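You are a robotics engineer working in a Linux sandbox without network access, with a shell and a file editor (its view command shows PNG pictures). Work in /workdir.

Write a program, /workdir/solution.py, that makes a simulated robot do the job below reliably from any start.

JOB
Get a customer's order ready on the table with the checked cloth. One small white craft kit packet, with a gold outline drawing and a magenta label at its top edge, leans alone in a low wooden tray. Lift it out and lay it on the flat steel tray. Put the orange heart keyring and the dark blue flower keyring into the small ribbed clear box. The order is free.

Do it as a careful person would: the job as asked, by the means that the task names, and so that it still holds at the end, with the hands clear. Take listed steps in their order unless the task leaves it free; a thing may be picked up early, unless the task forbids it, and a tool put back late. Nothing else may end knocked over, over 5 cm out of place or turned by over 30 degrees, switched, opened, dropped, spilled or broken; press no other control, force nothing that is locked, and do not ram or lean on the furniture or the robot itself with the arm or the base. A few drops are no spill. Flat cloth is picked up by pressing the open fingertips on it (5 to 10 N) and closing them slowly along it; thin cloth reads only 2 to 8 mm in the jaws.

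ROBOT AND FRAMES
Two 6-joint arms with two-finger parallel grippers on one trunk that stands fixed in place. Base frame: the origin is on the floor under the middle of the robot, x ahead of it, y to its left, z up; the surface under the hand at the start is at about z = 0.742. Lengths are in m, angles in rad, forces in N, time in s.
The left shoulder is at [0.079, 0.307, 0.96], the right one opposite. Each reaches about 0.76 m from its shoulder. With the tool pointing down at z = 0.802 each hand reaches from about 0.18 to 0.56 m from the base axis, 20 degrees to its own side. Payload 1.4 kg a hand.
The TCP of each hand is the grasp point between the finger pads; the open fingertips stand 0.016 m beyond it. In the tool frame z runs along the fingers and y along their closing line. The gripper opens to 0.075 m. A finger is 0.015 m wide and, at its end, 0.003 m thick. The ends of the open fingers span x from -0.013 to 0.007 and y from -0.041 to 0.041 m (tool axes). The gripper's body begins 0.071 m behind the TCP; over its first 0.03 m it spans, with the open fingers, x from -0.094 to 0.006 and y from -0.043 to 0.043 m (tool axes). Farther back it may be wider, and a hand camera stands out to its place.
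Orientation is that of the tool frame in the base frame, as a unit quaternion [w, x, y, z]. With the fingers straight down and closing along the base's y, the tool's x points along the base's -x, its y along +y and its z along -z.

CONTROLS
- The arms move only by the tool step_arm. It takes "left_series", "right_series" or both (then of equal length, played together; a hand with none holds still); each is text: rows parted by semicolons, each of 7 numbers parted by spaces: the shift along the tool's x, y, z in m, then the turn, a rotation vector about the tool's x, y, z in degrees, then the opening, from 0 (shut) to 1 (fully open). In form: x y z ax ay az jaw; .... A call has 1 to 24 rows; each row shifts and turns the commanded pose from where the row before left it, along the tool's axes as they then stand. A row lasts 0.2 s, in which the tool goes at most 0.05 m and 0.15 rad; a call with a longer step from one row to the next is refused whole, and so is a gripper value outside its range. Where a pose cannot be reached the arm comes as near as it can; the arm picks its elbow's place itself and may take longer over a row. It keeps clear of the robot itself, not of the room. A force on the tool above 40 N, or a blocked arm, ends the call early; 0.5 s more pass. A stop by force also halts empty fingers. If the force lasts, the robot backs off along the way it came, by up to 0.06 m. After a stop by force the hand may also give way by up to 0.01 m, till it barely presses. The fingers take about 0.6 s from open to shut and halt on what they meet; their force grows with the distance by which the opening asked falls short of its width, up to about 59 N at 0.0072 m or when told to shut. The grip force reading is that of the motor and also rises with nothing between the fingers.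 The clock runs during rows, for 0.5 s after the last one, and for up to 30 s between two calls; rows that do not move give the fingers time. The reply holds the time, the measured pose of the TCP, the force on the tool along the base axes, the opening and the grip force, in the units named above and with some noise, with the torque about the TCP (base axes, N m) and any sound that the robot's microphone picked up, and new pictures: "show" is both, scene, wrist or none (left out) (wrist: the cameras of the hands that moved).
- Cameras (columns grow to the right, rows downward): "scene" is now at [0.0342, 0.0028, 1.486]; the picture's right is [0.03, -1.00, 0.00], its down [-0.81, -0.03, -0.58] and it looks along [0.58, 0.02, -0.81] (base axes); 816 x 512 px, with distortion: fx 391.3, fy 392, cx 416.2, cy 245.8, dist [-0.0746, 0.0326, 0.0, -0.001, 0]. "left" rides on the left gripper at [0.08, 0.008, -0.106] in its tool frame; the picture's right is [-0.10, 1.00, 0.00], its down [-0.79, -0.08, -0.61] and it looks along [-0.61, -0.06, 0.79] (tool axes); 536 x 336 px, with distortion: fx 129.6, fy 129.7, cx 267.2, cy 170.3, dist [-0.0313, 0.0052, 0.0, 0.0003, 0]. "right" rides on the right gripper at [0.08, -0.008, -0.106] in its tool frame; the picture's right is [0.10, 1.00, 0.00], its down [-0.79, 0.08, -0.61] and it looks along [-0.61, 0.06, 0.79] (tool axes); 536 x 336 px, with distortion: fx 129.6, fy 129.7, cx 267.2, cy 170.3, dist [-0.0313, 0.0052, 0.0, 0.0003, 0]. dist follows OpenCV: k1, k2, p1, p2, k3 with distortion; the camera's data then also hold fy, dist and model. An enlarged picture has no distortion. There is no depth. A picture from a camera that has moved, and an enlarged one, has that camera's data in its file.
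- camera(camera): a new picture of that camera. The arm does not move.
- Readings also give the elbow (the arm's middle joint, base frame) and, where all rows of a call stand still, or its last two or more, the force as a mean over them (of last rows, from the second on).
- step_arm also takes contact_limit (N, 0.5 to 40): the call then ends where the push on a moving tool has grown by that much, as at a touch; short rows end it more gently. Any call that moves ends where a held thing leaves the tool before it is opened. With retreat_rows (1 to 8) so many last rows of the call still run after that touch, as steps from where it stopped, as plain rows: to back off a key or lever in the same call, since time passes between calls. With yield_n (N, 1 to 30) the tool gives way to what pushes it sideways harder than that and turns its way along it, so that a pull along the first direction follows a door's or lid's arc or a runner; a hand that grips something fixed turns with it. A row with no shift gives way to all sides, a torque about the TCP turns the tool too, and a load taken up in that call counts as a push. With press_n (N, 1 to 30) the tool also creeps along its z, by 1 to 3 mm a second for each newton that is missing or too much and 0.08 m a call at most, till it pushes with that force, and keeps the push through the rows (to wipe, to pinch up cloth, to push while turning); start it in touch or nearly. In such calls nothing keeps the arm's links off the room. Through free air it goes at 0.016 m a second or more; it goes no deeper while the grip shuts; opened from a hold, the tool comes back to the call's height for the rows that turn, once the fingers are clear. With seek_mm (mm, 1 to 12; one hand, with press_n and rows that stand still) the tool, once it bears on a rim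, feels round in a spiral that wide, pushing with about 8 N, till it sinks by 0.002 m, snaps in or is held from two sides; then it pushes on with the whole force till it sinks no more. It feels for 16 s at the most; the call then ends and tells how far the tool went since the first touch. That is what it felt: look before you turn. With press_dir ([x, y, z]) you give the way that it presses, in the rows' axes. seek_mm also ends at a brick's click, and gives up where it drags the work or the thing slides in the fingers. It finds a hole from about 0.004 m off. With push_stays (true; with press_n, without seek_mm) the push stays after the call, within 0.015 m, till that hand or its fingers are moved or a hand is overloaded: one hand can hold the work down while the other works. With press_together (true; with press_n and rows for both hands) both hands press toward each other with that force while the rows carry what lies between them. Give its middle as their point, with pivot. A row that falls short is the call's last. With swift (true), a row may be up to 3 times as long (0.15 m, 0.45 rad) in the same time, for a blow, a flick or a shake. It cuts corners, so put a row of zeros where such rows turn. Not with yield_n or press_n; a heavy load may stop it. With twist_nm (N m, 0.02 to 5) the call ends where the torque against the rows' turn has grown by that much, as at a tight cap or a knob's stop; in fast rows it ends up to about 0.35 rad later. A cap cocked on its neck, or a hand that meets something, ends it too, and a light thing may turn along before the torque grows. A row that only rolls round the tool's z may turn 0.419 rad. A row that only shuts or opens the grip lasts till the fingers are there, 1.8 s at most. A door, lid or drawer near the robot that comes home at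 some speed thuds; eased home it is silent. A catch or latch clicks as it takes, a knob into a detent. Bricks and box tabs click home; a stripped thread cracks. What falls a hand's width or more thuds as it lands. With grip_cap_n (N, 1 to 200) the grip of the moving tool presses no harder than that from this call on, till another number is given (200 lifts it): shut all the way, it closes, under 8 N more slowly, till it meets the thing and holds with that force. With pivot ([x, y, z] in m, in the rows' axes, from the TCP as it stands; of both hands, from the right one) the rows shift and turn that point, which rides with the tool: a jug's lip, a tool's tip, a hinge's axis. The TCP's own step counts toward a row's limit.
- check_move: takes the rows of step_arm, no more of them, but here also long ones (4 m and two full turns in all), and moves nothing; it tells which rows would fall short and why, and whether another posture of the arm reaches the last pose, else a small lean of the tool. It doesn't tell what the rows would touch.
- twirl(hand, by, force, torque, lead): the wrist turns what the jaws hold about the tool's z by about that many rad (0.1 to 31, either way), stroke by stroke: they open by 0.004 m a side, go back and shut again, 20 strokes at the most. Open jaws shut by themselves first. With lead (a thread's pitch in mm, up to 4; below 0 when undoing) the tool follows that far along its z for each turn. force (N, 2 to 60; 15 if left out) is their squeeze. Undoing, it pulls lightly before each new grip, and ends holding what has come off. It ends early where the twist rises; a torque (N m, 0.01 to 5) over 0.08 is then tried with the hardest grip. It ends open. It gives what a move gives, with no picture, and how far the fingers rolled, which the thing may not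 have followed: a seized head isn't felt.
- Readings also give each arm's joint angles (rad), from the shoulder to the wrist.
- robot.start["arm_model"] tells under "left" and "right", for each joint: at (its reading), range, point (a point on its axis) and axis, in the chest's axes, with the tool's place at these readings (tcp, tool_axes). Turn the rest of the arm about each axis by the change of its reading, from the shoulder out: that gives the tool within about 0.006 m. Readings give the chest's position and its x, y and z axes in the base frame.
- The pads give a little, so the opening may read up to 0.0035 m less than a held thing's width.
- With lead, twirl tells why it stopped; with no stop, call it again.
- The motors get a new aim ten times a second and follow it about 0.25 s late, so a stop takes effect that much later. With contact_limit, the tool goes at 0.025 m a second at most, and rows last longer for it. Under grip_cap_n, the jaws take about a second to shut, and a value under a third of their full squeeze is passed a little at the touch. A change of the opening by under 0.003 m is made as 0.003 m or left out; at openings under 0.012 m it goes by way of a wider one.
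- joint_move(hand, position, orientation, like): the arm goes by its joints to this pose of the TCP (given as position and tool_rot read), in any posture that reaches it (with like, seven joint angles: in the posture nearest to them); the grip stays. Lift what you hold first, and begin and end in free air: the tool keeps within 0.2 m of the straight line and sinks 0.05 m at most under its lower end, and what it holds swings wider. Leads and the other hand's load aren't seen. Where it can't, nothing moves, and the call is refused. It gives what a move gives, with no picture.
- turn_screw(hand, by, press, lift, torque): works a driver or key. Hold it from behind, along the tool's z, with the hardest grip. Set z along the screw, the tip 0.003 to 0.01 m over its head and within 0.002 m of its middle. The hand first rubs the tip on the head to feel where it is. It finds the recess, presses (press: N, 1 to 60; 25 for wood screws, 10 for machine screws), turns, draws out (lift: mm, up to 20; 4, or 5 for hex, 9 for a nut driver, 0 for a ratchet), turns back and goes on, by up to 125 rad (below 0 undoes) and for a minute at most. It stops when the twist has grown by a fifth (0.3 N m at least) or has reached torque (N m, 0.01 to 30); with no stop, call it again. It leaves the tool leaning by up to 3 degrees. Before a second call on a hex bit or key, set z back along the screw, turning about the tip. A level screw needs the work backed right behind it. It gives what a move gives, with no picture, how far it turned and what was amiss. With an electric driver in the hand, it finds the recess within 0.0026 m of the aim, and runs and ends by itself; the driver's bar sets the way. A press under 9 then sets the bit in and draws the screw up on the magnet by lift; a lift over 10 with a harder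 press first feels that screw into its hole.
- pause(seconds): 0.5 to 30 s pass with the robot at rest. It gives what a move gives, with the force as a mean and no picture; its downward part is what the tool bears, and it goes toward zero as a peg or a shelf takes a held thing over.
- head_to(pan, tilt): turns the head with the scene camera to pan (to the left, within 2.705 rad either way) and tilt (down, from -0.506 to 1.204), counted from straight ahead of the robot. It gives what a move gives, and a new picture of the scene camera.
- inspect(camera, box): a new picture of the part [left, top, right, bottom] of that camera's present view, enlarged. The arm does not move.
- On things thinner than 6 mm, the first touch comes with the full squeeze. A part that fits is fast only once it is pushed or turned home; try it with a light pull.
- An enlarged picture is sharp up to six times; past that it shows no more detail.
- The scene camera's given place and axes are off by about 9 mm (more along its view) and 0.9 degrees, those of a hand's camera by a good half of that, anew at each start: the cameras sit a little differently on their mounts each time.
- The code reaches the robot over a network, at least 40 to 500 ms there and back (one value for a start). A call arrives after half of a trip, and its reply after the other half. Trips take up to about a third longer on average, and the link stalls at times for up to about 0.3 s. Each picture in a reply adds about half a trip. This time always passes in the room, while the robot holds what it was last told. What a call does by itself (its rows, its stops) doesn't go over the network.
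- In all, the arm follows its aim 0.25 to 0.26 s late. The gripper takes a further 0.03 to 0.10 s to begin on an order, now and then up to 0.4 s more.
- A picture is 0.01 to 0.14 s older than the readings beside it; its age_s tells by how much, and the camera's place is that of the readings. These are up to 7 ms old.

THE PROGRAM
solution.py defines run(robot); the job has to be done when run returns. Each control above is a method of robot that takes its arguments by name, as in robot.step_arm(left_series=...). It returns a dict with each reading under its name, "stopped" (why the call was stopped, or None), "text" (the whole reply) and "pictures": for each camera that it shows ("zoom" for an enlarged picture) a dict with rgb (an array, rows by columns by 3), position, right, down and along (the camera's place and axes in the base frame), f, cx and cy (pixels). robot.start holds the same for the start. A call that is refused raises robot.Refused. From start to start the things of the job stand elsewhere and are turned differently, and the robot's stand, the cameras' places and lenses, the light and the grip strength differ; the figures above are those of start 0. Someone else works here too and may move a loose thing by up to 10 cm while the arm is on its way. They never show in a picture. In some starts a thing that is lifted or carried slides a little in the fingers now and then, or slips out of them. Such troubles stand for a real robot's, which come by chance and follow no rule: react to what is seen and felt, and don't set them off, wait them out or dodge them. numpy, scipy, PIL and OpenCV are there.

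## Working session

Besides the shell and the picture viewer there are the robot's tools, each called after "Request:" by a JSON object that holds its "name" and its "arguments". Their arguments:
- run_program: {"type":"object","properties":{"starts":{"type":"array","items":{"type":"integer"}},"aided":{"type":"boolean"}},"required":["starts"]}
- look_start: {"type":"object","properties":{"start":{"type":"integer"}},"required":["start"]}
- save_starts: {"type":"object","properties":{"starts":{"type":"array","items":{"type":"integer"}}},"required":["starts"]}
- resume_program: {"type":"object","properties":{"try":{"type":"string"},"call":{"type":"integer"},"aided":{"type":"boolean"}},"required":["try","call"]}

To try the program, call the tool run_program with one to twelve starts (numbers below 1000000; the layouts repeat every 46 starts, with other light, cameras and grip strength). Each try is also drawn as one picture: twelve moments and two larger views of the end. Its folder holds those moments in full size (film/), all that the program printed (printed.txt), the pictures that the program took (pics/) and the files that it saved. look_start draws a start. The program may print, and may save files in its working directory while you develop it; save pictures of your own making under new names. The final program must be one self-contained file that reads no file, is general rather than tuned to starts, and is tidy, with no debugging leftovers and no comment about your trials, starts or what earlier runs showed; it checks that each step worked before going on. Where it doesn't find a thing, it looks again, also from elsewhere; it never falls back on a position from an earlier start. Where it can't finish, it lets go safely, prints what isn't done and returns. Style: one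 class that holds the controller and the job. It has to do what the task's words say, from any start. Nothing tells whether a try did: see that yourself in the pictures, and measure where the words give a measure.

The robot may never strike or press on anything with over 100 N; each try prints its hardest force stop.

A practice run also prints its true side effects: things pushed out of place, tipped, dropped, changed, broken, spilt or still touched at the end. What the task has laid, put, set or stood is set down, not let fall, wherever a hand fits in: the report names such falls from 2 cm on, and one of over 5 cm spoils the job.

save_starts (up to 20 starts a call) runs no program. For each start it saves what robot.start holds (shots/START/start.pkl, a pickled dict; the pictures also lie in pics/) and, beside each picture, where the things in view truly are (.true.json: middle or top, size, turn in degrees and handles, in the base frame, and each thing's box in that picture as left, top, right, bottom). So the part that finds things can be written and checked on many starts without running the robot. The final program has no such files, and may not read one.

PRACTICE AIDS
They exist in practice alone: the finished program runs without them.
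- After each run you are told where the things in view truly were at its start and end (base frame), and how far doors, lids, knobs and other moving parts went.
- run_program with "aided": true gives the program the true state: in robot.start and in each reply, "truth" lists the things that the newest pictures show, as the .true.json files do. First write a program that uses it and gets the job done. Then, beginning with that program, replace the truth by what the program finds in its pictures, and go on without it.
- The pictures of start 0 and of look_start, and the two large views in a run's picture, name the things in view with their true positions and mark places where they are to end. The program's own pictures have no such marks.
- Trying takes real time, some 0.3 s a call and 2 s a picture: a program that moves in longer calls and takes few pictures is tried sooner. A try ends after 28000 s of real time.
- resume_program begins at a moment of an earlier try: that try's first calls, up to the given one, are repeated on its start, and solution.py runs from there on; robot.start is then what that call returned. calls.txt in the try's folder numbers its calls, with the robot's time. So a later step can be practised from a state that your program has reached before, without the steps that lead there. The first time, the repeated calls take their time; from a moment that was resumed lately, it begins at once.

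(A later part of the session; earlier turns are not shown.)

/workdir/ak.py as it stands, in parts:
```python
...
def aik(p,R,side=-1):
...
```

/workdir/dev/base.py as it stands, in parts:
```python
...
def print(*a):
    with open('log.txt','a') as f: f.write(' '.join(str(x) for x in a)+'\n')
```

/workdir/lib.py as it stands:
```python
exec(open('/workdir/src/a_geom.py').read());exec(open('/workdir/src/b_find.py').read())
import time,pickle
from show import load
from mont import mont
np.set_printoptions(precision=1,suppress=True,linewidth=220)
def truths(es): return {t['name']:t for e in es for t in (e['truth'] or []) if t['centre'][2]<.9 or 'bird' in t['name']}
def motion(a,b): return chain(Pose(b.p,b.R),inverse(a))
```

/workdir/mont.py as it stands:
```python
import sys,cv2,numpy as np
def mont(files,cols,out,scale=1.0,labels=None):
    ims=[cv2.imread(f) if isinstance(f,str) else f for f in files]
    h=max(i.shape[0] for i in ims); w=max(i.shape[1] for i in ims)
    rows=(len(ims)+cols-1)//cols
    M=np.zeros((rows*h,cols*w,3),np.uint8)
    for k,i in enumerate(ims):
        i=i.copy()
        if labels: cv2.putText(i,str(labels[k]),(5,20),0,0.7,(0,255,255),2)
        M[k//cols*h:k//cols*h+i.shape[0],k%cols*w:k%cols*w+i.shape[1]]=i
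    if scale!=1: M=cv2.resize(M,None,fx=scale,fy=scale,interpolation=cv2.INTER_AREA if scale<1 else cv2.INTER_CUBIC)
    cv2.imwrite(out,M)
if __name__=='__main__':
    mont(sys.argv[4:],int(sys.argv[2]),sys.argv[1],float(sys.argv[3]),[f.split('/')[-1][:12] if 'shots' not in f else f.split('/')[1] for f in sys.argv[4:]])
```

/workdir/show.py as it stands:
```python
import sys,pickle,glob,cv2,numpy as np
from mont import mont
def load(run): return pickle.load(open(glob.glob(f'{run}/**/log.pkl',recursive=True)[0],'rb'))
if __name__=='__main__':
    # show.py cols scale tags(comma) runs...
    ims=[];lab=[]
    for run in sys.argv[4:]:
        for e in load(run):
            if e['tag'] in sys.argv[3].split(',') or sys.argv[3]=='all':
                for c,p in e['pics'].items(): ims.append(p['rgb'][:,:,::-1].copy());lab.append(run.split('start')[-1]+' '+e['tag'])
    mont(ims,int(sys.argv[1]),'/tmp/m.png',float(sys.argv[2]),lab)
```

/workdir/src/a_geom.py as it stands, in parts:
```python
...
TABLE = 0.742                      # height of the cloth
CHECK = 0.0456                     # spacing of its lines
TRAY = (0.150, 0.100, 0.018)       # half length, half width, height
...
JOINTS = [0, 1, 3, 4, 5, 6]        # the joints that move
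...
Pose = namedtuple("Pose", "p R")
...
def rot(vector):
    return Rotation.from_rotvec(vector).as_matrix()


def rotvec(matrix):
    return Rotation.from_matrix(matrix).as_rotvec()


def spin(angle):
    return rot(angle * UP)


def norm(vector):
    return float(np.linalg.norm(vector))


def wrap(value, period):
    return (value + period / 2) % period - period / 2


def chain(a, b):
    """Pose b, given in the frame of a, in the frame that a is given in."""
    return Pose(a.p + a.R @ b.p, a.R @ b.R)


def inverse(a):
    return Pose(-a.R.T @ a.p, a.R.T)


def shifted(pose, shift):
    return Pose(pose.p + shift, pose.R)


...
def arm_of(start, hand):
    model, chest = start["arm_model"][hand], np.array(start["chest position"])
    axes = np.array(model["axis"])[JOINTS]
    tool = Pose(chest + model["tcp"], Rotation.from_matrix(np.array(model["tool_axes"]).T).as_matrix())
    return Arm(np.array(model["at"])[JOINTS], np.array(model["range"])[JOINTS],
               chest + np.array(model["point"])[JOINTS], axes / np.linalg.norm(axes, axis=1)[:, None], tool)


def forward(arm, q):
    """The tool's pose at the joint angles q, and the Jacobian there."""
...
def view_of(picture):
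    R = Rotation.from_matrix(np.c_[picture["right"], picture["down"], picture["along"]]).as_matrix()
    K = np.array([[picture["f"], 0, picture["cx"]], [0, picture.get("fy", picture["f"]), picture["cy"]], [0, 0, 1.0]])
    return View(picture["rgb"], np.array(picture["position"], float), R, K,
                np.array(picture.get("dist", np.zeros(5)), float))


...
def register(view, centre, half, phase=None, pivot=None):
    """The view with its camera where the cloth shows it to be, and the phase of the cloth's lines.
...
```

```bash
cd /workdir; sed -i 's/^CHECK = 0.0456 /CHECK = 0.0461 /' src/a_geom.py
cat > t4.py <<'E'
from lib import *
def rd(r,h='right'):
    w,x,y,z=r[h+'_tool_rot'];return Pose(np.array(r[h+'_position']),Rotation.from_quat([x,y,z,w]).as_matrix())
for st in(0,3,7):
    L=load(f'runs/006_start{st}');A=arm_of(pickle.load(open(f'shots/{st}/start.pkl','rb')),'right');T=np.array(truths(L[:2])['bun tray']['centre'])
    v,ph=register(view_of(L[1]['pics']['zoom']),T+[.05,-.2,0],.22);C={}
    for k,e in enumerate(e for e in L if e['tag'] in('cal','tips')):
        P=rd(e['r']);v0=view_of(e['pics']['right']);q=np.array(e['r']['right_joint angles'])[JOINTS]
        c=np.array([np.clip(v0.p[0]+.05,T[0]-.05,T[0]+.02),np.clip(v0.p[1],T[1]-.3,T[1]-.2)])
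        res=register(v0,c,.16,ph,P.p)
        if res and not(st==3 and k in(11,12)):C[k]=(q,chain(inverse(P),v0),res[0])
    def err(x,k):
        q,cam,v=C[k];P=chain(forward(A,q+x[:6])[0],Pose(cam.p+x[9:12],rot(x[6:9])@cam.R))
        return np.r_[1e3*(v.p-P.p-x[12:15]),3*np.degrees(rotvec(v.R@P.R.T))]
    def fit(ks):return least_squares(lambda x:np.r_[np.ravel([err(x,k) for k in ks if k in C]),x[:6]/.05,x[6:9]/.01,x[9:12]/.006,x[12:14]/.01,x[14]/.004],np.zeros(15),loss='soft_l1').x
    xf=fit(C)
    for ks in(list(C),[1,6,7,13,14,17,18],[1,2,3,13,14,17],[2,3,6,7,14,17,18],[5,6,7,17,18]):
        x=fit(ks);tip=[1e3*(forward(A,C[k][0]+x[:6])[0].p+x[12:15]-forward(A,C[k][0]+xf[:6])[0].p-xf[12:15]) for k in C]
        print(st,len(ks),'cam',1e3*x[9:12],np.degrees(x[6:9]),'base',1e3*x[12:15],'maxres',np.abs([err(x,k)[:3] for k in C]).max(0),'tipdiff',np.abs(tip).max(0))
    print('true base',1e3*wrap(ph-T[:2]-0,CHECK))
E
python3 t4.py; python3 t1.py | cut -c1-220
```

```text
0 21 cam [7.9 1.2 0.5] [-0.2 -0.6 -0.1] base [-7.7  4.1  3. ] maxres [1.4 2.6 1.5] tipdiff [0. 0. 0.]
0 7 cam [7.3 1.2 1.4] [-0.2 -0.6 -0.1] base [-7.9  3.2  2.6] maxres [1.5 2.2 1.6] tipdiff [1.3 0.3 1.2]
0 6 cam [7.6 1.1 0.2] [-0.2 -0.6 -0.1] base [-7.6  2.9  2.2] maxres [1.8 2.3 1.8] tipdiff [0.7 0.6 0.3]
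0 7 cam [7.5 1.4 1. ] [-0.2 -0.6 -0.1] base [-7.   4.5  2.7] maxres [1.5 2.3 2. ] tipdiff [0.5 0.5 1.1]
0 5 cam [7.5 1.3 2.6] [-0.2 -0.6 -0.1] base [-9.   4.8  3.1] maxres [2.3 2.  1.3] tipdiff [2.2 0.6 1.7]
true base [ -8.  -10.2]
3 20 cam [-4.5 -0.6  8.1] [-0.  -0.8  0. ] base [10.4  4.4  1. ] maxres [2.4 3.1 2.6] tipdiff [0. 0. 0.]
3 7 cam [-5.3 -0.8  8.7] [-0.1 -0.8  0. ] base [11.8  5.4 -0.3] maxres [4.3 2.7 3.7] tipdiff [1.1 0.7 1.9]
3 6 cam [-4.9 -0.9  8.4] [-0.  -0.7  0. ] base [12.7  6.4 -0.5] maxres [5.5 3.2 3.5] tipdiff [2.8 1.1 1.4]
3 7 cam [-4.7 -0.6  7.5] [-0.1 -0.7  0. ] base [10.2  5.9  0.8] maxres [3.1 2.8 3.4] tipdiff [0.6 1.1 0.3]
3 5 cam [-5.3 -0.9  6.9] [-0.1 -0.8  0. ] base [7.5 5.  0.6] maxres [3.1 3.7 3.9] tipdiff [2.2 2.6 0.9]
true base [-13.6  -5.5]
7 22 cam [ 2.5  0.8 -7.3] [-0.2 -0.7 -0.1] base [2.  0.6 2.5] maxres [2.6 7.1 3.9] tipdiff [0. 0. 0.]
7 7 cam [ 1.9  0.7 -5.8] [-0.1 -0.7 -0.1] base [ 3.8 -0.6  1. ] maxres [1.9 6.2 4.6] tipdiff [1.8 1.  2.7]
7 6 cam [ 2.8  0.2 -6.6] [-0.2 -0.7 -0.1] base [3.7 1.  0.3] maxres [3.3 7.  4.5] tipdiff [1.1 0.7 1.5]
7 7 cam [ 2.5  0.9 -6.8] [-0.2 -0.7 -0.1] base [2.1 0.3 1.7] maxres [2.8 6.3 4.4] tipdiff [0.7 0.8 1.3]
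7 5 cam [ 1.6  2.  -4.3] [-0.2 -0.7 -0.1] base [2.2 0.8 1. ] maxres [2.9 6.  5.2] tipdiff [3.1 1.1 5.6]
true base [-12.4 -10.9]
start0   H [ 9.3 -1.8 -4. ] F [7.8 0.6 0.2] B [ 8.  -1.   0.6] T none P [  8.4  -0.7  -0.3 -37.2  -0.5  -0.2][0.96, 0.89] [0.1 1.  0.5 0.2]
start1   H [ 2.   3.2 -3.5] F [4.  4.5 1.9] B [3.  3.  0.8] T none P [  3.    3.3   0.6 -37.2  -0.5  -0.3][0.92, 0.78] [0.1 1.3 0.4 0.2]
start2   H [-4.5 -8.  -0.4] F [-6.2 -9.8 -0.7] B [-4.  -7.   1.6] T none P [ -5.1  -7.8   0.9 -37.1  -0.5  -0.3][0.92, 0.93] [0.1 1.1 0.5 0.2]
start13  H [15.6 -1.9  0.8] F [12.7 -2.6 -0.6] B [15. -2.  1.] T none P [ 14.4  -2.9   1.8 -37.3  -0.5  -0.3][0.94, 0.79] [0.1 1.3 0.2 0.2]
start22  H [ 7.8  0.3 -0.8] F [10.4  0.2 -1.7] B [10.  -2.  -0.7] T none P [  7.8  -0.    0.2 -37.1  -0.5  -0.3][0.9, 0.91] [0.1 0.5 0.5 0.2]
start7   H [2.4 0.1 0.5] F [5.4 1.8 1.2] B [ 7.  -2.  -6.5] T none P none [0.1 1.3 0.1 0.2]
start0   H none F [8.1 1.  0.2] B [ 8.  -1.   0.6] T none P [ 121.3   36.1 -111.   -30.2   -6.9   -3.9][0.33, 0.33] [0.  1.  0.5 0.3]
start3   H [ 2.3  4.9 -0.6] F [3.1 1.6 0.2] B [3.  3.  0.5] T none P none [0.1 0.8 0.3 0.2]
start7   H [ 1.5 -1.   2.8] F [ 4.4  0.8 -1.1] B [ 6.  -3.  -6.7] T none P none [0.1 1.2 0.1 0.2]
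```

```bash
cd /workdir; cat > t5.py <<'E'
from lib import *
from ak import aik
r=np.radians
def axes(h,t):return spin(h-np.pi/2)@rot([-t,0,0])
def at(point,local,h,t):R=axes(h,t);return Pose(np.array(point)-R@local,R)
def grip(u,b):return Pose(np.array([u,-.1275+.011,-.0035]),spin(b)@np.array([[1,0,0],[0,0,1],[0,-1,0.]]))
def pts(w):
    d=np.array([0,.02,.04,.06,.072]);sl=[-.005,-.023,-.041,-.064,-.094];th=[.003,.007,.012,.019,.024];o=[]
    for a,s,t in zip(d,sl,th):o+=[[x,k*(w/2+y),.016-a] for x in np.linspace(.007,s,5) for k in(1,-1) for y in(0,t)]
    o+=[[x,y,z] for x in np.linspace(-.094,.007,6) for y in np.linspace(-.05,.05,5) for z in(-.063,-.095)]
    o+=[[.085+a,-.008+b,-.115+c] for a in(-.018,.018) for b in(-.018,.018) for c in(-.018,.018)]
    return np.array(o)
def clear(P,w):
    Q=P.p+pts(w)@P.R.T
    def blk(lo,hi):return np.linalg.norm(np.maximum(0,np.maximum(np.array(lo)-Q,Q-hi)),axis=1).min()
    return 1e3*np.array([blk([.37,.1125,0],[.65,.33,.807]),blk([.41,.1125,0],[.61,.125,.898]),blk([.349,-.1,0],[.353,.1,.76])])
ST=[(-.05,0),(-.05,.1),(0,0),(0,.1),(.05,0),(.05,.05),(.05,.1)]
def mg(P):return np.array([aik(P.p+[dx,dy,0],P.R)[1] for dx,dy in ST]).round()
for u,b,t in((.01,-10,15),(.01,-15,20),(-.01,-10,15),(.01,-5,12)):
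    G=grip(u,r(b));TOP=np.array([0,-.1275,-.0035]);print('== u,b,t',u,b,t)
    H=chain(at([.52,.0875,.935],TOP,r(90),r(t)),G);print('grasp',mg(H),mg(shifted(H,-.045*H.R[:,2])),clear(H,.06))
    for c,h,tt in(([.515,.2,.96],90,10),([.485,.15,.96],60,10),([.47,.08,.955],30,12),([.475,-.005,.94],0,18)):
        H=chain(at(c,np.zeros(3),r(h),r(tt)),G);print('carry',h,mg(H),aik(*H)[0],H.p*1e3)
    P=at([.6275,0,.76],[0,.1275,-.007],0,r(25));H=chain(P,G);print('lay',mg(H),clear(H,.007),aik(*H)[0])
    for bend in(b,0,10):
      for k in(0,.5,1):
        c=at([.6275,0,.76],[0,.1275,-.007],0,r(25-20.5*k));c=c.p+c.R@[u,-.1275,-.007]
        R=axes(0,r(25+25*k));H=Pose(c+R@[0,.011,.03],R@grip(u,r(b+(bend-b)*k)).R)
        if k or bend==b:print('low',bend,k,mg(H),clear(H,.06),H.p*1e3)
      H=shifted(H,[-.028,0,.004]);print('  back',mg(H),clear(H,.06))
E
python3 t5.py
```

```text
== u,b,t 0.01 -10 15
grasp [11. 15. 10. 14.  8. 11. 12.] [ 9. 14.  7. 13.  6.  9. 11.] [ 89.   6. 150.]
carry 90 [16. 19. 15. 18. 14. 16. 17.] [  30.   37.  102.  -35.   42. -103.] [525.  85. 977.]
carry 60 [27. 28. 26. 27. 25. 26. 26.] [ 46.  19. 134. -54.  87. -92.] [436.  45. 977.]
carry 30 [36. 33. 37. 39. 35. 36. 37.] [ 64.  16. 135. -45. 133. -81.] [376.  14. 976.]
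carry 0 [17. 16. 20. 17. 24. 22. 20.] [ 67.  23. 109.  13. 158. -40.] [363. -15. 973.]
lay [25. 24. 29. 26. 32. 30. 28.] [46. 34. 80.] [ 60.  40. 107.  -1. 149. -44.]
low -10 0 [26. 24. 29. 26. 33. 31. 29.] [55. 39. 98.] [419. -10. 890.]
low -10 0.5 [37. 36. 39. 37. 41. 40. 28.] [36. 23. 61.] [408. -10. 842.]
low -10 1 [48. 39. 50. 29. 51. 43. 11.] [24. 19. 18.] [403. -10. 791.]
  back [48. 38. 49. 35. 50. 49. 23.] [38. 27.  7.]
low 0 0.5 [40. 38. 42. 40. 45. 43. 41.] [46. 30. 62.] [408. -10. 842.]
low 0 1 [54. 52. 56. 52. 59. 57. 41.] [39. 29. 22.] [403. -10. 791.]
  back [52. 51. 55. 53. 57. 56. 47.] [58. 41.  7.]
low 10 0.5 [43. 40. 46. 43. 50. 47. 45.] [55. 38. 62.] [408. -10. 842.]
low 10 1 [51. 58. 58. 61. 65. 65. 58.] [57. 41. 21.] [403. -10. 791.]
  back [48. 56. 54. 59. 62. 64. 62.] [76. 56.  7.]
== u,b,t 0.01 -15 20
grasp [ 9. 13.  7. 11.  5.  8. 10.] [ 7. 12.  5. 10.  3.  6.  9.] [ 88.   9. 149.]
carry 90 [18. 20. 17. 19. 16. 17. 18.] [  32.   36.  105.  -38.   48. -101.] [525.  85. 977.]
carry 60 [27. 29. 26. 28. 25. 26. 27.] [ 49.  20. 133. -54.  94. -92.] [436.  45. 977.]
carry 30 [32. 28. 38. 34. 36. 37. 38.] [ 65.  18. 132. -42. 139. -80.] [376.  14. 976.]
carry 0 [15.  7. 17. 16. 20. 18. 17.] [ 67.  28. 100.  28. 161. -29.] [363. -15. 973.]
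lay [23. 22. 25. 23. 28. 26. 25.] [37. 25. 76.] [ 60.  43.  99.  11. 153. -36.]
low -15 0 [23. 22. 26. 24. 29. 27. 23.] [50. 30. 95.] [419. -10. 890.]
low -15 0.5 [35. 29. 36. 23. 38. 36.  4.] [27. 17. 57.] [408. -10. 842.]
low -15 1 [  46.   25.   47.    9.   48.   32. -114.] [18. 14. 17.] [403. -10. 791.]
  back [  46.   25.   46.   19.   47.   39. -103.] [29. 21.  7.]
low 0 0.5 [38. 37. 41. 38. 43. 41. 35.] [41. 26. 62.] [408. -10. 842.]
low 0 1 [54. 52. 56. 52. 59. 57. 41.] [39. 29. 22.] [403. -10. 791.]
  back [52. 51. 55. 53. 57. 56. 47.] [58. 41.  7.]
low 10 0.5 [41. 39. 44. 41. 47. 45. 44.] [51. 34. 62.] [408. -10. 842.]
low 10 1 [51. 58. 58. 61. 65. 65. 58.] [57. 41. 21.] [403. -10. 791.]
  back [48. 56. 54. 59. 62. 64. 62.] [76. 56.  7.]
== u,b,t -0.01 -10 15
grasp [12. 16. 10. 14.  9. 11. 13.] [10. 15.  8. 13.  6.  9. 12.] [ 89.   6. 141.]
carry 90 [17. 20. 15. 19. 14. 16. 18.] [  32.   34.  108.  -37.   43. -103.] [505.  85. 977.]
carry 60 [27. 29. 26. 28. 25. 26. 27.] [ 50.  19. 135. -54.  90. -92.] [419.  55. 977.]
carry 30 [35. 32. 38. 38. 36. 37. 38.] [ 67.  18. 132. -43. 136. -80.] [366.  31. 976.]
carry 0 [16. 16. 19. 17. 23. 21. 20.] [ 68.  27. 103.  18. 159. -38.] [363.   5. 973.]
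lay [25. 23. 28. 25. 31. 29. 28.] [41. 27. 82.] [ 62.  43. 100.   4. 150. -42.]
low -10 0 [25. 24. 28. 26. 32. 30. 26.] [52. 34. 99.] [419.  10. 890.]
low -10 0.5 [36. 33. 38. 26. 41. 39. 10.] [30. 11. 61.] [408.  10. 842.]
low -10 1 [  48.   27.   49.   13.   51.   34. -111.] [15.  0. 18.] [403.  10. 791.]
  back [  47.   31.   48.   22.   50.   41. -100.] [33. 18.  7.]
low 0 0.5 [39. 37. 42. 39. 44. 43. 30.] [39. 18. 62.] [408.  10. 842.]
low 0 1 [53. 51. 56. 43. 58. 54. 31.] [28.  9. 22.] [403.  10. 791.]
  back [52. 51. 54. 48. 57. 55. 38.] [51. 30.  7.]
low 10 0.5 [42. 40. 45. 42. 49. 46. 42.] [48. 26. 62.] [408.  10. 842.]
low 10 1 [56. 57. 63. 60. 66. 64. 51.] [45. 23. 21.] [403.  10. 791.]
  back [53. 56. 59. 58. 65. 63. 56.] [67. 44.  7.]
== u,b,t 0.01 -5 12
grasp [12. 16. 11. 15.  9. 12. 14.] [10. 15.  8. 14.  6.  9. 12.] [ 90.   5. 152.]
carry 90 [14. 18. 13. 17. 11. 14. 16.] [  29.   38.   99.  -30.   35. -105.] [525.  85. 977.]
carry 60 [26. 28. 25. 27. 24. 25. 26.] [ 44.  19. 135. -53.  79. -93.] [436.  45. 977.]
carry 30 [32. 39. 36. 38. 34. 35. 36.] [ 62.  14. 138. -47. 127. -82.] [376.  14. 976.]
carry 0 [19. 17. 23. 20. 28. 26. 24.] [ 67.  20. 116.   0. 155. -49.] [363. -15. 973.]
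lay [28. 26. 32. 29. 36. 34. 32.] [55. 43. 85.] [ 60.  37. 113. -12. 146. -50.]
low -5 0 [29. 27. 33. 29. 37. 35. 33.] [ 62.  49. 101.] [419. -10. 890.]
low -5 0.5 [40. 38. 42. 40. 45. 43. 41.] [46. 30. 62.] [408. -10. 842.]
low -5 1 [51. 49. 53. 42. 55. 53. 29.] [31. 24. 20.] [403. -10. 791.]
  back [50. 49. 52. 47. 54. 52. 37.] [48. 34.  7.]
low 0 0.5 [41. 39. 44. 41. 47. 45. 44.] [51. 34. 62.] [408. -10. 842.]
low 0 1 [54. 52. 56. 52. 59. 57. 41.] [39. 29. 22.] [403. -10. 791.]
  back [52. 51. 55. 53. 57. 56. 47.] [58. 41.  7.]
low 10 0.5 [45. 42. 48. 44. 52. 49. 47.] [60. 42. 62.] [408. -10. 842.]
low 10 1 [51. 58. 58. 61. 65. 65. 58.] [57. 41. 21.] [403. -10. 791.]
  back [48. 56. 54. 59. 62. 64. 62.] [76. 56.  7.]
```

```bash
cd /workdir && ls && cat src/a_geom.py
```

```text
ak.py
dev
g1.py
g10.py
g11.py
g12.py
g13.py
g14.py
g2.py
g3.py
g4.py
g5.py
g6.py
g7.py
g8.py
g9.py
kin.py
lib.py
mont.py
pics
runs
shots
show.py
solution.py
src
start0
t1.py
t2.py
t3.py
t4.py
t5.py
tab.py
"""Gets an order ready: the leaning packet onto the steel tray, two keyrings into the clear box.

The checked cloth is the measuring grid: its lines give the true pose of every camera, and with
that the true pose of the right hand. Things are found in the pictures before every step.
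"""
from collections import namedtuple

import cv2
import numpy as np
from scipy import ndimage
from scipy.optimize import least_squares
from scipy.spatial.transform import Rotation

TABLE = 0.742                      # height of the cloth
CHECK = 0.0461                     # spacing of its lines
TRAY = (0.150, 0.100, 0.018)       # half length, half width, height
BOX = (0.0425, 0.0425, 0.050)
PACKET = (0.100, 0.1275, 0.007)    # half width, half length, thickness
TIP = 0.016                        # fingertips beyond the TCP
SPAN = 0.075                       # widest opening
JOINTS = [0, 1, 3, 4, 5, 6]        # the joints that move
UP = np.array([0.0, 0.0, 1.0])

Pose = namedtuple("Pose", "p R")
View = namedtuple("View", "rgb p R K dist")
Arm = namedtuple("Arm", "at limits points axes tool")


# ---------------------------------------------------------------- geometry

def rot(vector):
    return Rotation.from_rotvec(vector).as_matrix()


def rotvec(matrix):
    return Rotation.from_matrix(matrix).as_rotvec()


def spin(angle):
    return rot(angle * UP)


def norm(vector):
    return float(np.linalg.norm(vector))


def wrap(value, period):
    return (value + period / 2) % period - period / 2


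def chain(a, b):
    """Pose b, given in the frame of a, in the frame that a is given in."""
    return Pose(a.p + a.R @ b.p, a.R @ b.R)


def inverse(a):
    return Pose(-a.R.T @ a.p, a.R.T)


def shifted(pose, shift):
    return Pose(pose.p + shift, pose.R)


def blend(a, b, part):
    return Pose(a.p + part * (b.p - a.p), a.R @ rot(part * rotvec(a.R.T @ b.R)))


def pointing_down(yaw, lean):
    """Tool axes with the fingers down and their tips leaning out towards the heading yaw."""
    return spin(yaw) @ rot([0, -lean, 0]) @ np.diag([-1.0, 1.0, -1.0])


def grid_search(score, start, spans, steps):
    """The best of score(rows of parameters) on a grid about start, and its score."""
    axes = [s + np.arange(-round(w / d), round(w / d) + 1) * d for s, w, d in zip(start, spans, steps)]
    grid = np.stack(np.meshgrid(*axes, indexing="ij"), -1).reshape(-1, len(axes))
    values = np.concatenate([score(part) for part in np.array_split(grid, 1 + len(grid) // 200)])
    return grid[values >= values.max() - 1e-9].mean(0), values.max()


# ---------------------------------------------------------------- kinematics

def arm_of(start, hand):
    model, chest = start["arm_model"][hand], np.array(start["chest position"])
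    axes = np.array(model["axis"])[JOINTS]
    tool = Pose(chest + model["tcp"], Rotation.from_matrix(np.array(model["tool_axes"]).T).as_matrix())
    return Arm(np.array(model["at"])[JOINTS], np.array(model["range"])[JOINTS],
               chest + np.array(model["point"])[JOINTS], axes / np.linalg.norm(axes, axis=1)[:, None], tool)


def forward(arm, q):
    """The tool's pose at the joint angles q, and the Jacobian there."""
    R, t, points, axes = np.eye(3), np.zeros(3), [], []
    for point, axis, turn in zip(arm.points, arm.axes, rot(arm.axes * (q - arm.at)[:, None])):
        points.append(R @ point + t)
        axes.append(R @ axis)
        t, R = t + R @ (point - turn @ point), R @ turn
    pose = chain(Pose(t, R), arm.tool)
    return pose, np.r_[np.cross(axes, pose.p - np.array(points)).T, np.array(axes).T]


def solve(arm, goal, q):
    """Joint angles near q that reach the goal, their limits aside; None if it is too far."""
    weight = np.array([1, 1, 1, 0.2, 0.2, 0.2])
    for _ in range(40):
        pose, jacobian = forward(arm, q)
        error = weight * np.r_[goal.p - pose.p, rotvec(goal.R @ pose.R.T)]
        if norm(error) < 2e-5:
            return q
        J = weight[:, None] * jacobian
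        step = J.T @ np.linalg.solve(J @ J.T + 1e-5 * np.eye(6), error)
        q = q + step * min(1, 0.4 / np.abs(step).max())
    return None


def leeway(arm, q):
    """The least angle left to a joint's limit or to a nearly straight elbow."""
    if q is None:
        return -np.inf
    return min((q - arm.limits[:, 0]).min(), (arm.limits[:, 1] - q).min(), q[2] - 0.55)


# ---------------------------------------------------------------- cameras

def view_of(picture):
    R = Rotation.from_matrix(np.c_[picture["right"], picture["down"], picture["along"]]).as_matrix()
    K = np.array([[picture["f"], 0, picture["cx"]], [0, picture.get("fy", picture["f"]), picture["cy"]], [0, 0, 1.0]])
    return View(picture["rgb"], np.array(picture["position"], float), R, K,
                np.array(picture.get("dist", np.zeros(5)), float))


def carried(view, motion):
    """The view with its camera moved by a rigid motion of the base frame."""
    return view._replace(**chain(motion, view)._asdict())


def project(view, points):
    local = (np.asarray(points, float) - view.p) @ view.R
    depth = np.maximum(local[..., 2], 1e-4)
    x, y = local[..., 0] / depth, local[..., 1] / depth
    k1, k2, p1, p2, _ = view.dist
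    r2 = np.minimum(x * x + y * y, 9)
    gain = 1 + k1 * r2 + k2 * r2 * r2
    u = x * gain + 2 * p1 * x * y + p2 * (r2 + 2 * x * x)
    v = y * gain + 2 * p2 * x * y + p1 * (r2 + 2 * y * y)
    return np.stack([u * view.K[0, 0] + view.K[0, 2], v * view.K[1, 1] + view.K[1, 2]], -1)


def rays(view, pixels):
    flat = cv2.undistortPoints(np.asarray(pixels, float).reshape(-1, 1, 2), view.K, view.dist)[:, 0]
    return np.c_[flat, np.ones(len(flat))] @ view.R.T


def at_height(origin, directions, z):
    return origin + directions * (z - origin[2]) / np.minimum(directions[..., 2:], -1e-6)


def sample(view, points):
    """The colours at a 2-D array of points in space, and which of them are in the picture."""
    pixels = np.clip(project(view, points), -1e4, 1e4).astype(np.float32)
    inside = ((pixels > 1) & (pixels < np.array(view.rgb.shape[1::-1]) - 2)).all(-1)
    colours = cv2.remap(view.rgb.astype(np.float32), pixels, None, cv2.INTER_LINEAR, borderMode=cv2.BORDER_REPLICATE)
    return colours, inside


def patch(centre, half, z, step=0.001):
    """A level square of points, rows along x and columns along y."""
    ticks = np.arange(-half, half + step / 2, step)
    x, y = np.meshgrid(centre[0] + ticks, centre[1] + ticks, indexing="ij")
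    return np.stack([x, y, np.full(x.shape, z)], -1)


def hue_mask(rgb, low, high, saturation):
    hsv = cv2.cvtColor(np.asarray(rgb, np.float32) / 255, cv2.COLOR_RGB2HSV)
    return (hsv[..., 0] > low) & (hsv[..., 0] < high) & (hsv[..., 1] > saturation) & (hsv[..., 2] > 0.07)


# ---------------------------------------------------------------- the cloth as a measuring grid

def cloth_strokes(view, centre, half):
    """Short straight pieces of the cloth's lines: the axis each keeps constant, and its two ends."""
    points = patch(centre, half, TABLE)
    colours, usable = sample(view, points)
    soft = cv2.GaussianBlur(colours, (0, 0), 4)
    usable &= np.ptp(soft, axis=2) < 0.3 * (soft.max(2) + 5)
    usable = ndimage.minimum_filter(usable, 9)
    families, ends = [], []
    for axis in (0, 1):
        grey, where, ok = (np.moveaxis(a, axis, 0) for a in (colours.mean(2), points, usable))
        fine, wide = ndimage.gaussian_filter(grey, (1.0, 2.0)), ndimage.gaussian_filter(grey, (1.8, 2.0))
        dim, bright = np.sort([np.roll(fine, 7, 0), np.roll(fine, -7, 0)], axis=0)
        line = ok & (wide < np.roll(wide, 1, 0)) & (wide <= np.roll(wide, -1, 0))
        line &= (fine < 0.8 * dim) & (dim > 0.7 * bright) & (dim > 18)
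        line[:8] = line[-8:] = False
        i, j = np.nonzero(line)
        labels = cv2.connectedComponents(line.astype(np.uint8))[1][i, j]
        before, here, after = wide[i - 1, j], wide[i, j], wide[i + 1, j]
        found = where[i, j]
        found[:, axis] += 0.0005 * (before - after) / (before - 2 * here + after + 1e-9)
        for label in np.nonzero(np.bincount(labels) >= 18)[0]:
            run = found[labels == label]
            run = run[np.argsort(run[:, 1 - axis])][2:-2]
            for piece in np.array_split(run, max(1, len(run) // 30)):
                along = piece[:, 1 - axis] - piece[:, 1 - axis].mean()
                fit = np.polyfit(along, piece[:, axis], 1)
                if abs(fit[0]) < 0.4 and np.std(piece[:, axis] - np.polyval(fit, along)) < 0.0006:
                    piece[:, axis] = np.polyval(fit, along)
                    families.append(axis)
                    ends.append(piece[[0, -1]])
    return np.array(families, int), np.array(ends).reshape(-1, 2, 3)


def squared_up(families, directions):
    """The turn of the camera that sets the strokes along the base's axes, and which strokes agree."""
    units = directions / np.linalg.norm(directions, axis=2, keepdims=True)
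    normals = np.cross(units[:, 0], units[:, 1])
    length = np.linalg.norm(normals, axis=1)
    weight, turn = np.sqrt(length / np.median(length)), np.zeros(3)

    def slant(x):
        return (normals @ rot(x).T)[np.arange(len(families)), 1 - families] / length

    for scale in (0.06, 0.02, 0.008):
        turn = least_squares(lambda x: np.r_[weight * slant(x), 0.02 * x], turn, loss="cauchy", f_scale=scale).x
    return rot(turn), np.abs(slant(turn)) < 0.03


def register(view, centre, half, phase=None, pivot=None):
    """The view with its camera where the cloth shows it to be, and the phase of the cloth's lines.

    A wrongly turned camera is taken to have turned about the pivot. None if too little cloth shows.
    """
    for _ in range(2):
        families, ends = cloth_strokes(view, centre, half)
        if np.bincount(families, minlength=2).min() < 6:
            return None
        turn, agree = squared_up(families, ends - view.p)
        families, ends = families[agree], ends[agree]
        if np.bincount(families, minlength=2).min() < 6:
            return None
        directions, index = (ends - view.p) @ turn.T, np.arange(len(families))
        p = view.p.copy() if pivot is None else pivot + turn @ (view.p - pivot)
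        weight = 1 / np.maximum((directions ** 2).sum(2) / (p[2] - TABLE), 0.15)
        weight /= weight.max()

        def across(origin, towards):
            return at_height(origin, towards, TABLE)[index, :, families]

        heights = p[2] + np.arange(-0.03, 0.0301, 0.0005)
        waves = np.array([(weight * np.exp(2j * np.pi * across(np.r_[p[:2], z], directions) / CHECK)).sum(1)
                          for z in heights]) @ np.eye(2)[families]
        best = np.abs(waves).sum(1).argmax()
        seen = np.angle(waves[best]) * CHECK / (2 * np.pi)
        phase = seen if phase is None else phase
        p = np.r_[p[:2] - wrap(seen - phase, CHECK), heights[best]]

        def misses(x):
            off = across(p + x[3:], directions @ rot(x[:3]).T) - phase[families][:, None]
            return (1000 * weight * wrap(off, CHECK)).ravel()

        fit = least_squares(misses, np.zeros(6), loss="cauchy", f_scale=0.4, x_scale=[1, 1, 1, 0.2, 0.2, 0.2])
        view, pivot = view._replace(p=p + fit.x[3:], R=rot(fit.x[:3]) @ turn @ view.R), None
    return (view, phase) if np.mean(np.abs(fit.fun / weight.ravel()) < 1.5) > 0.8 else None
```

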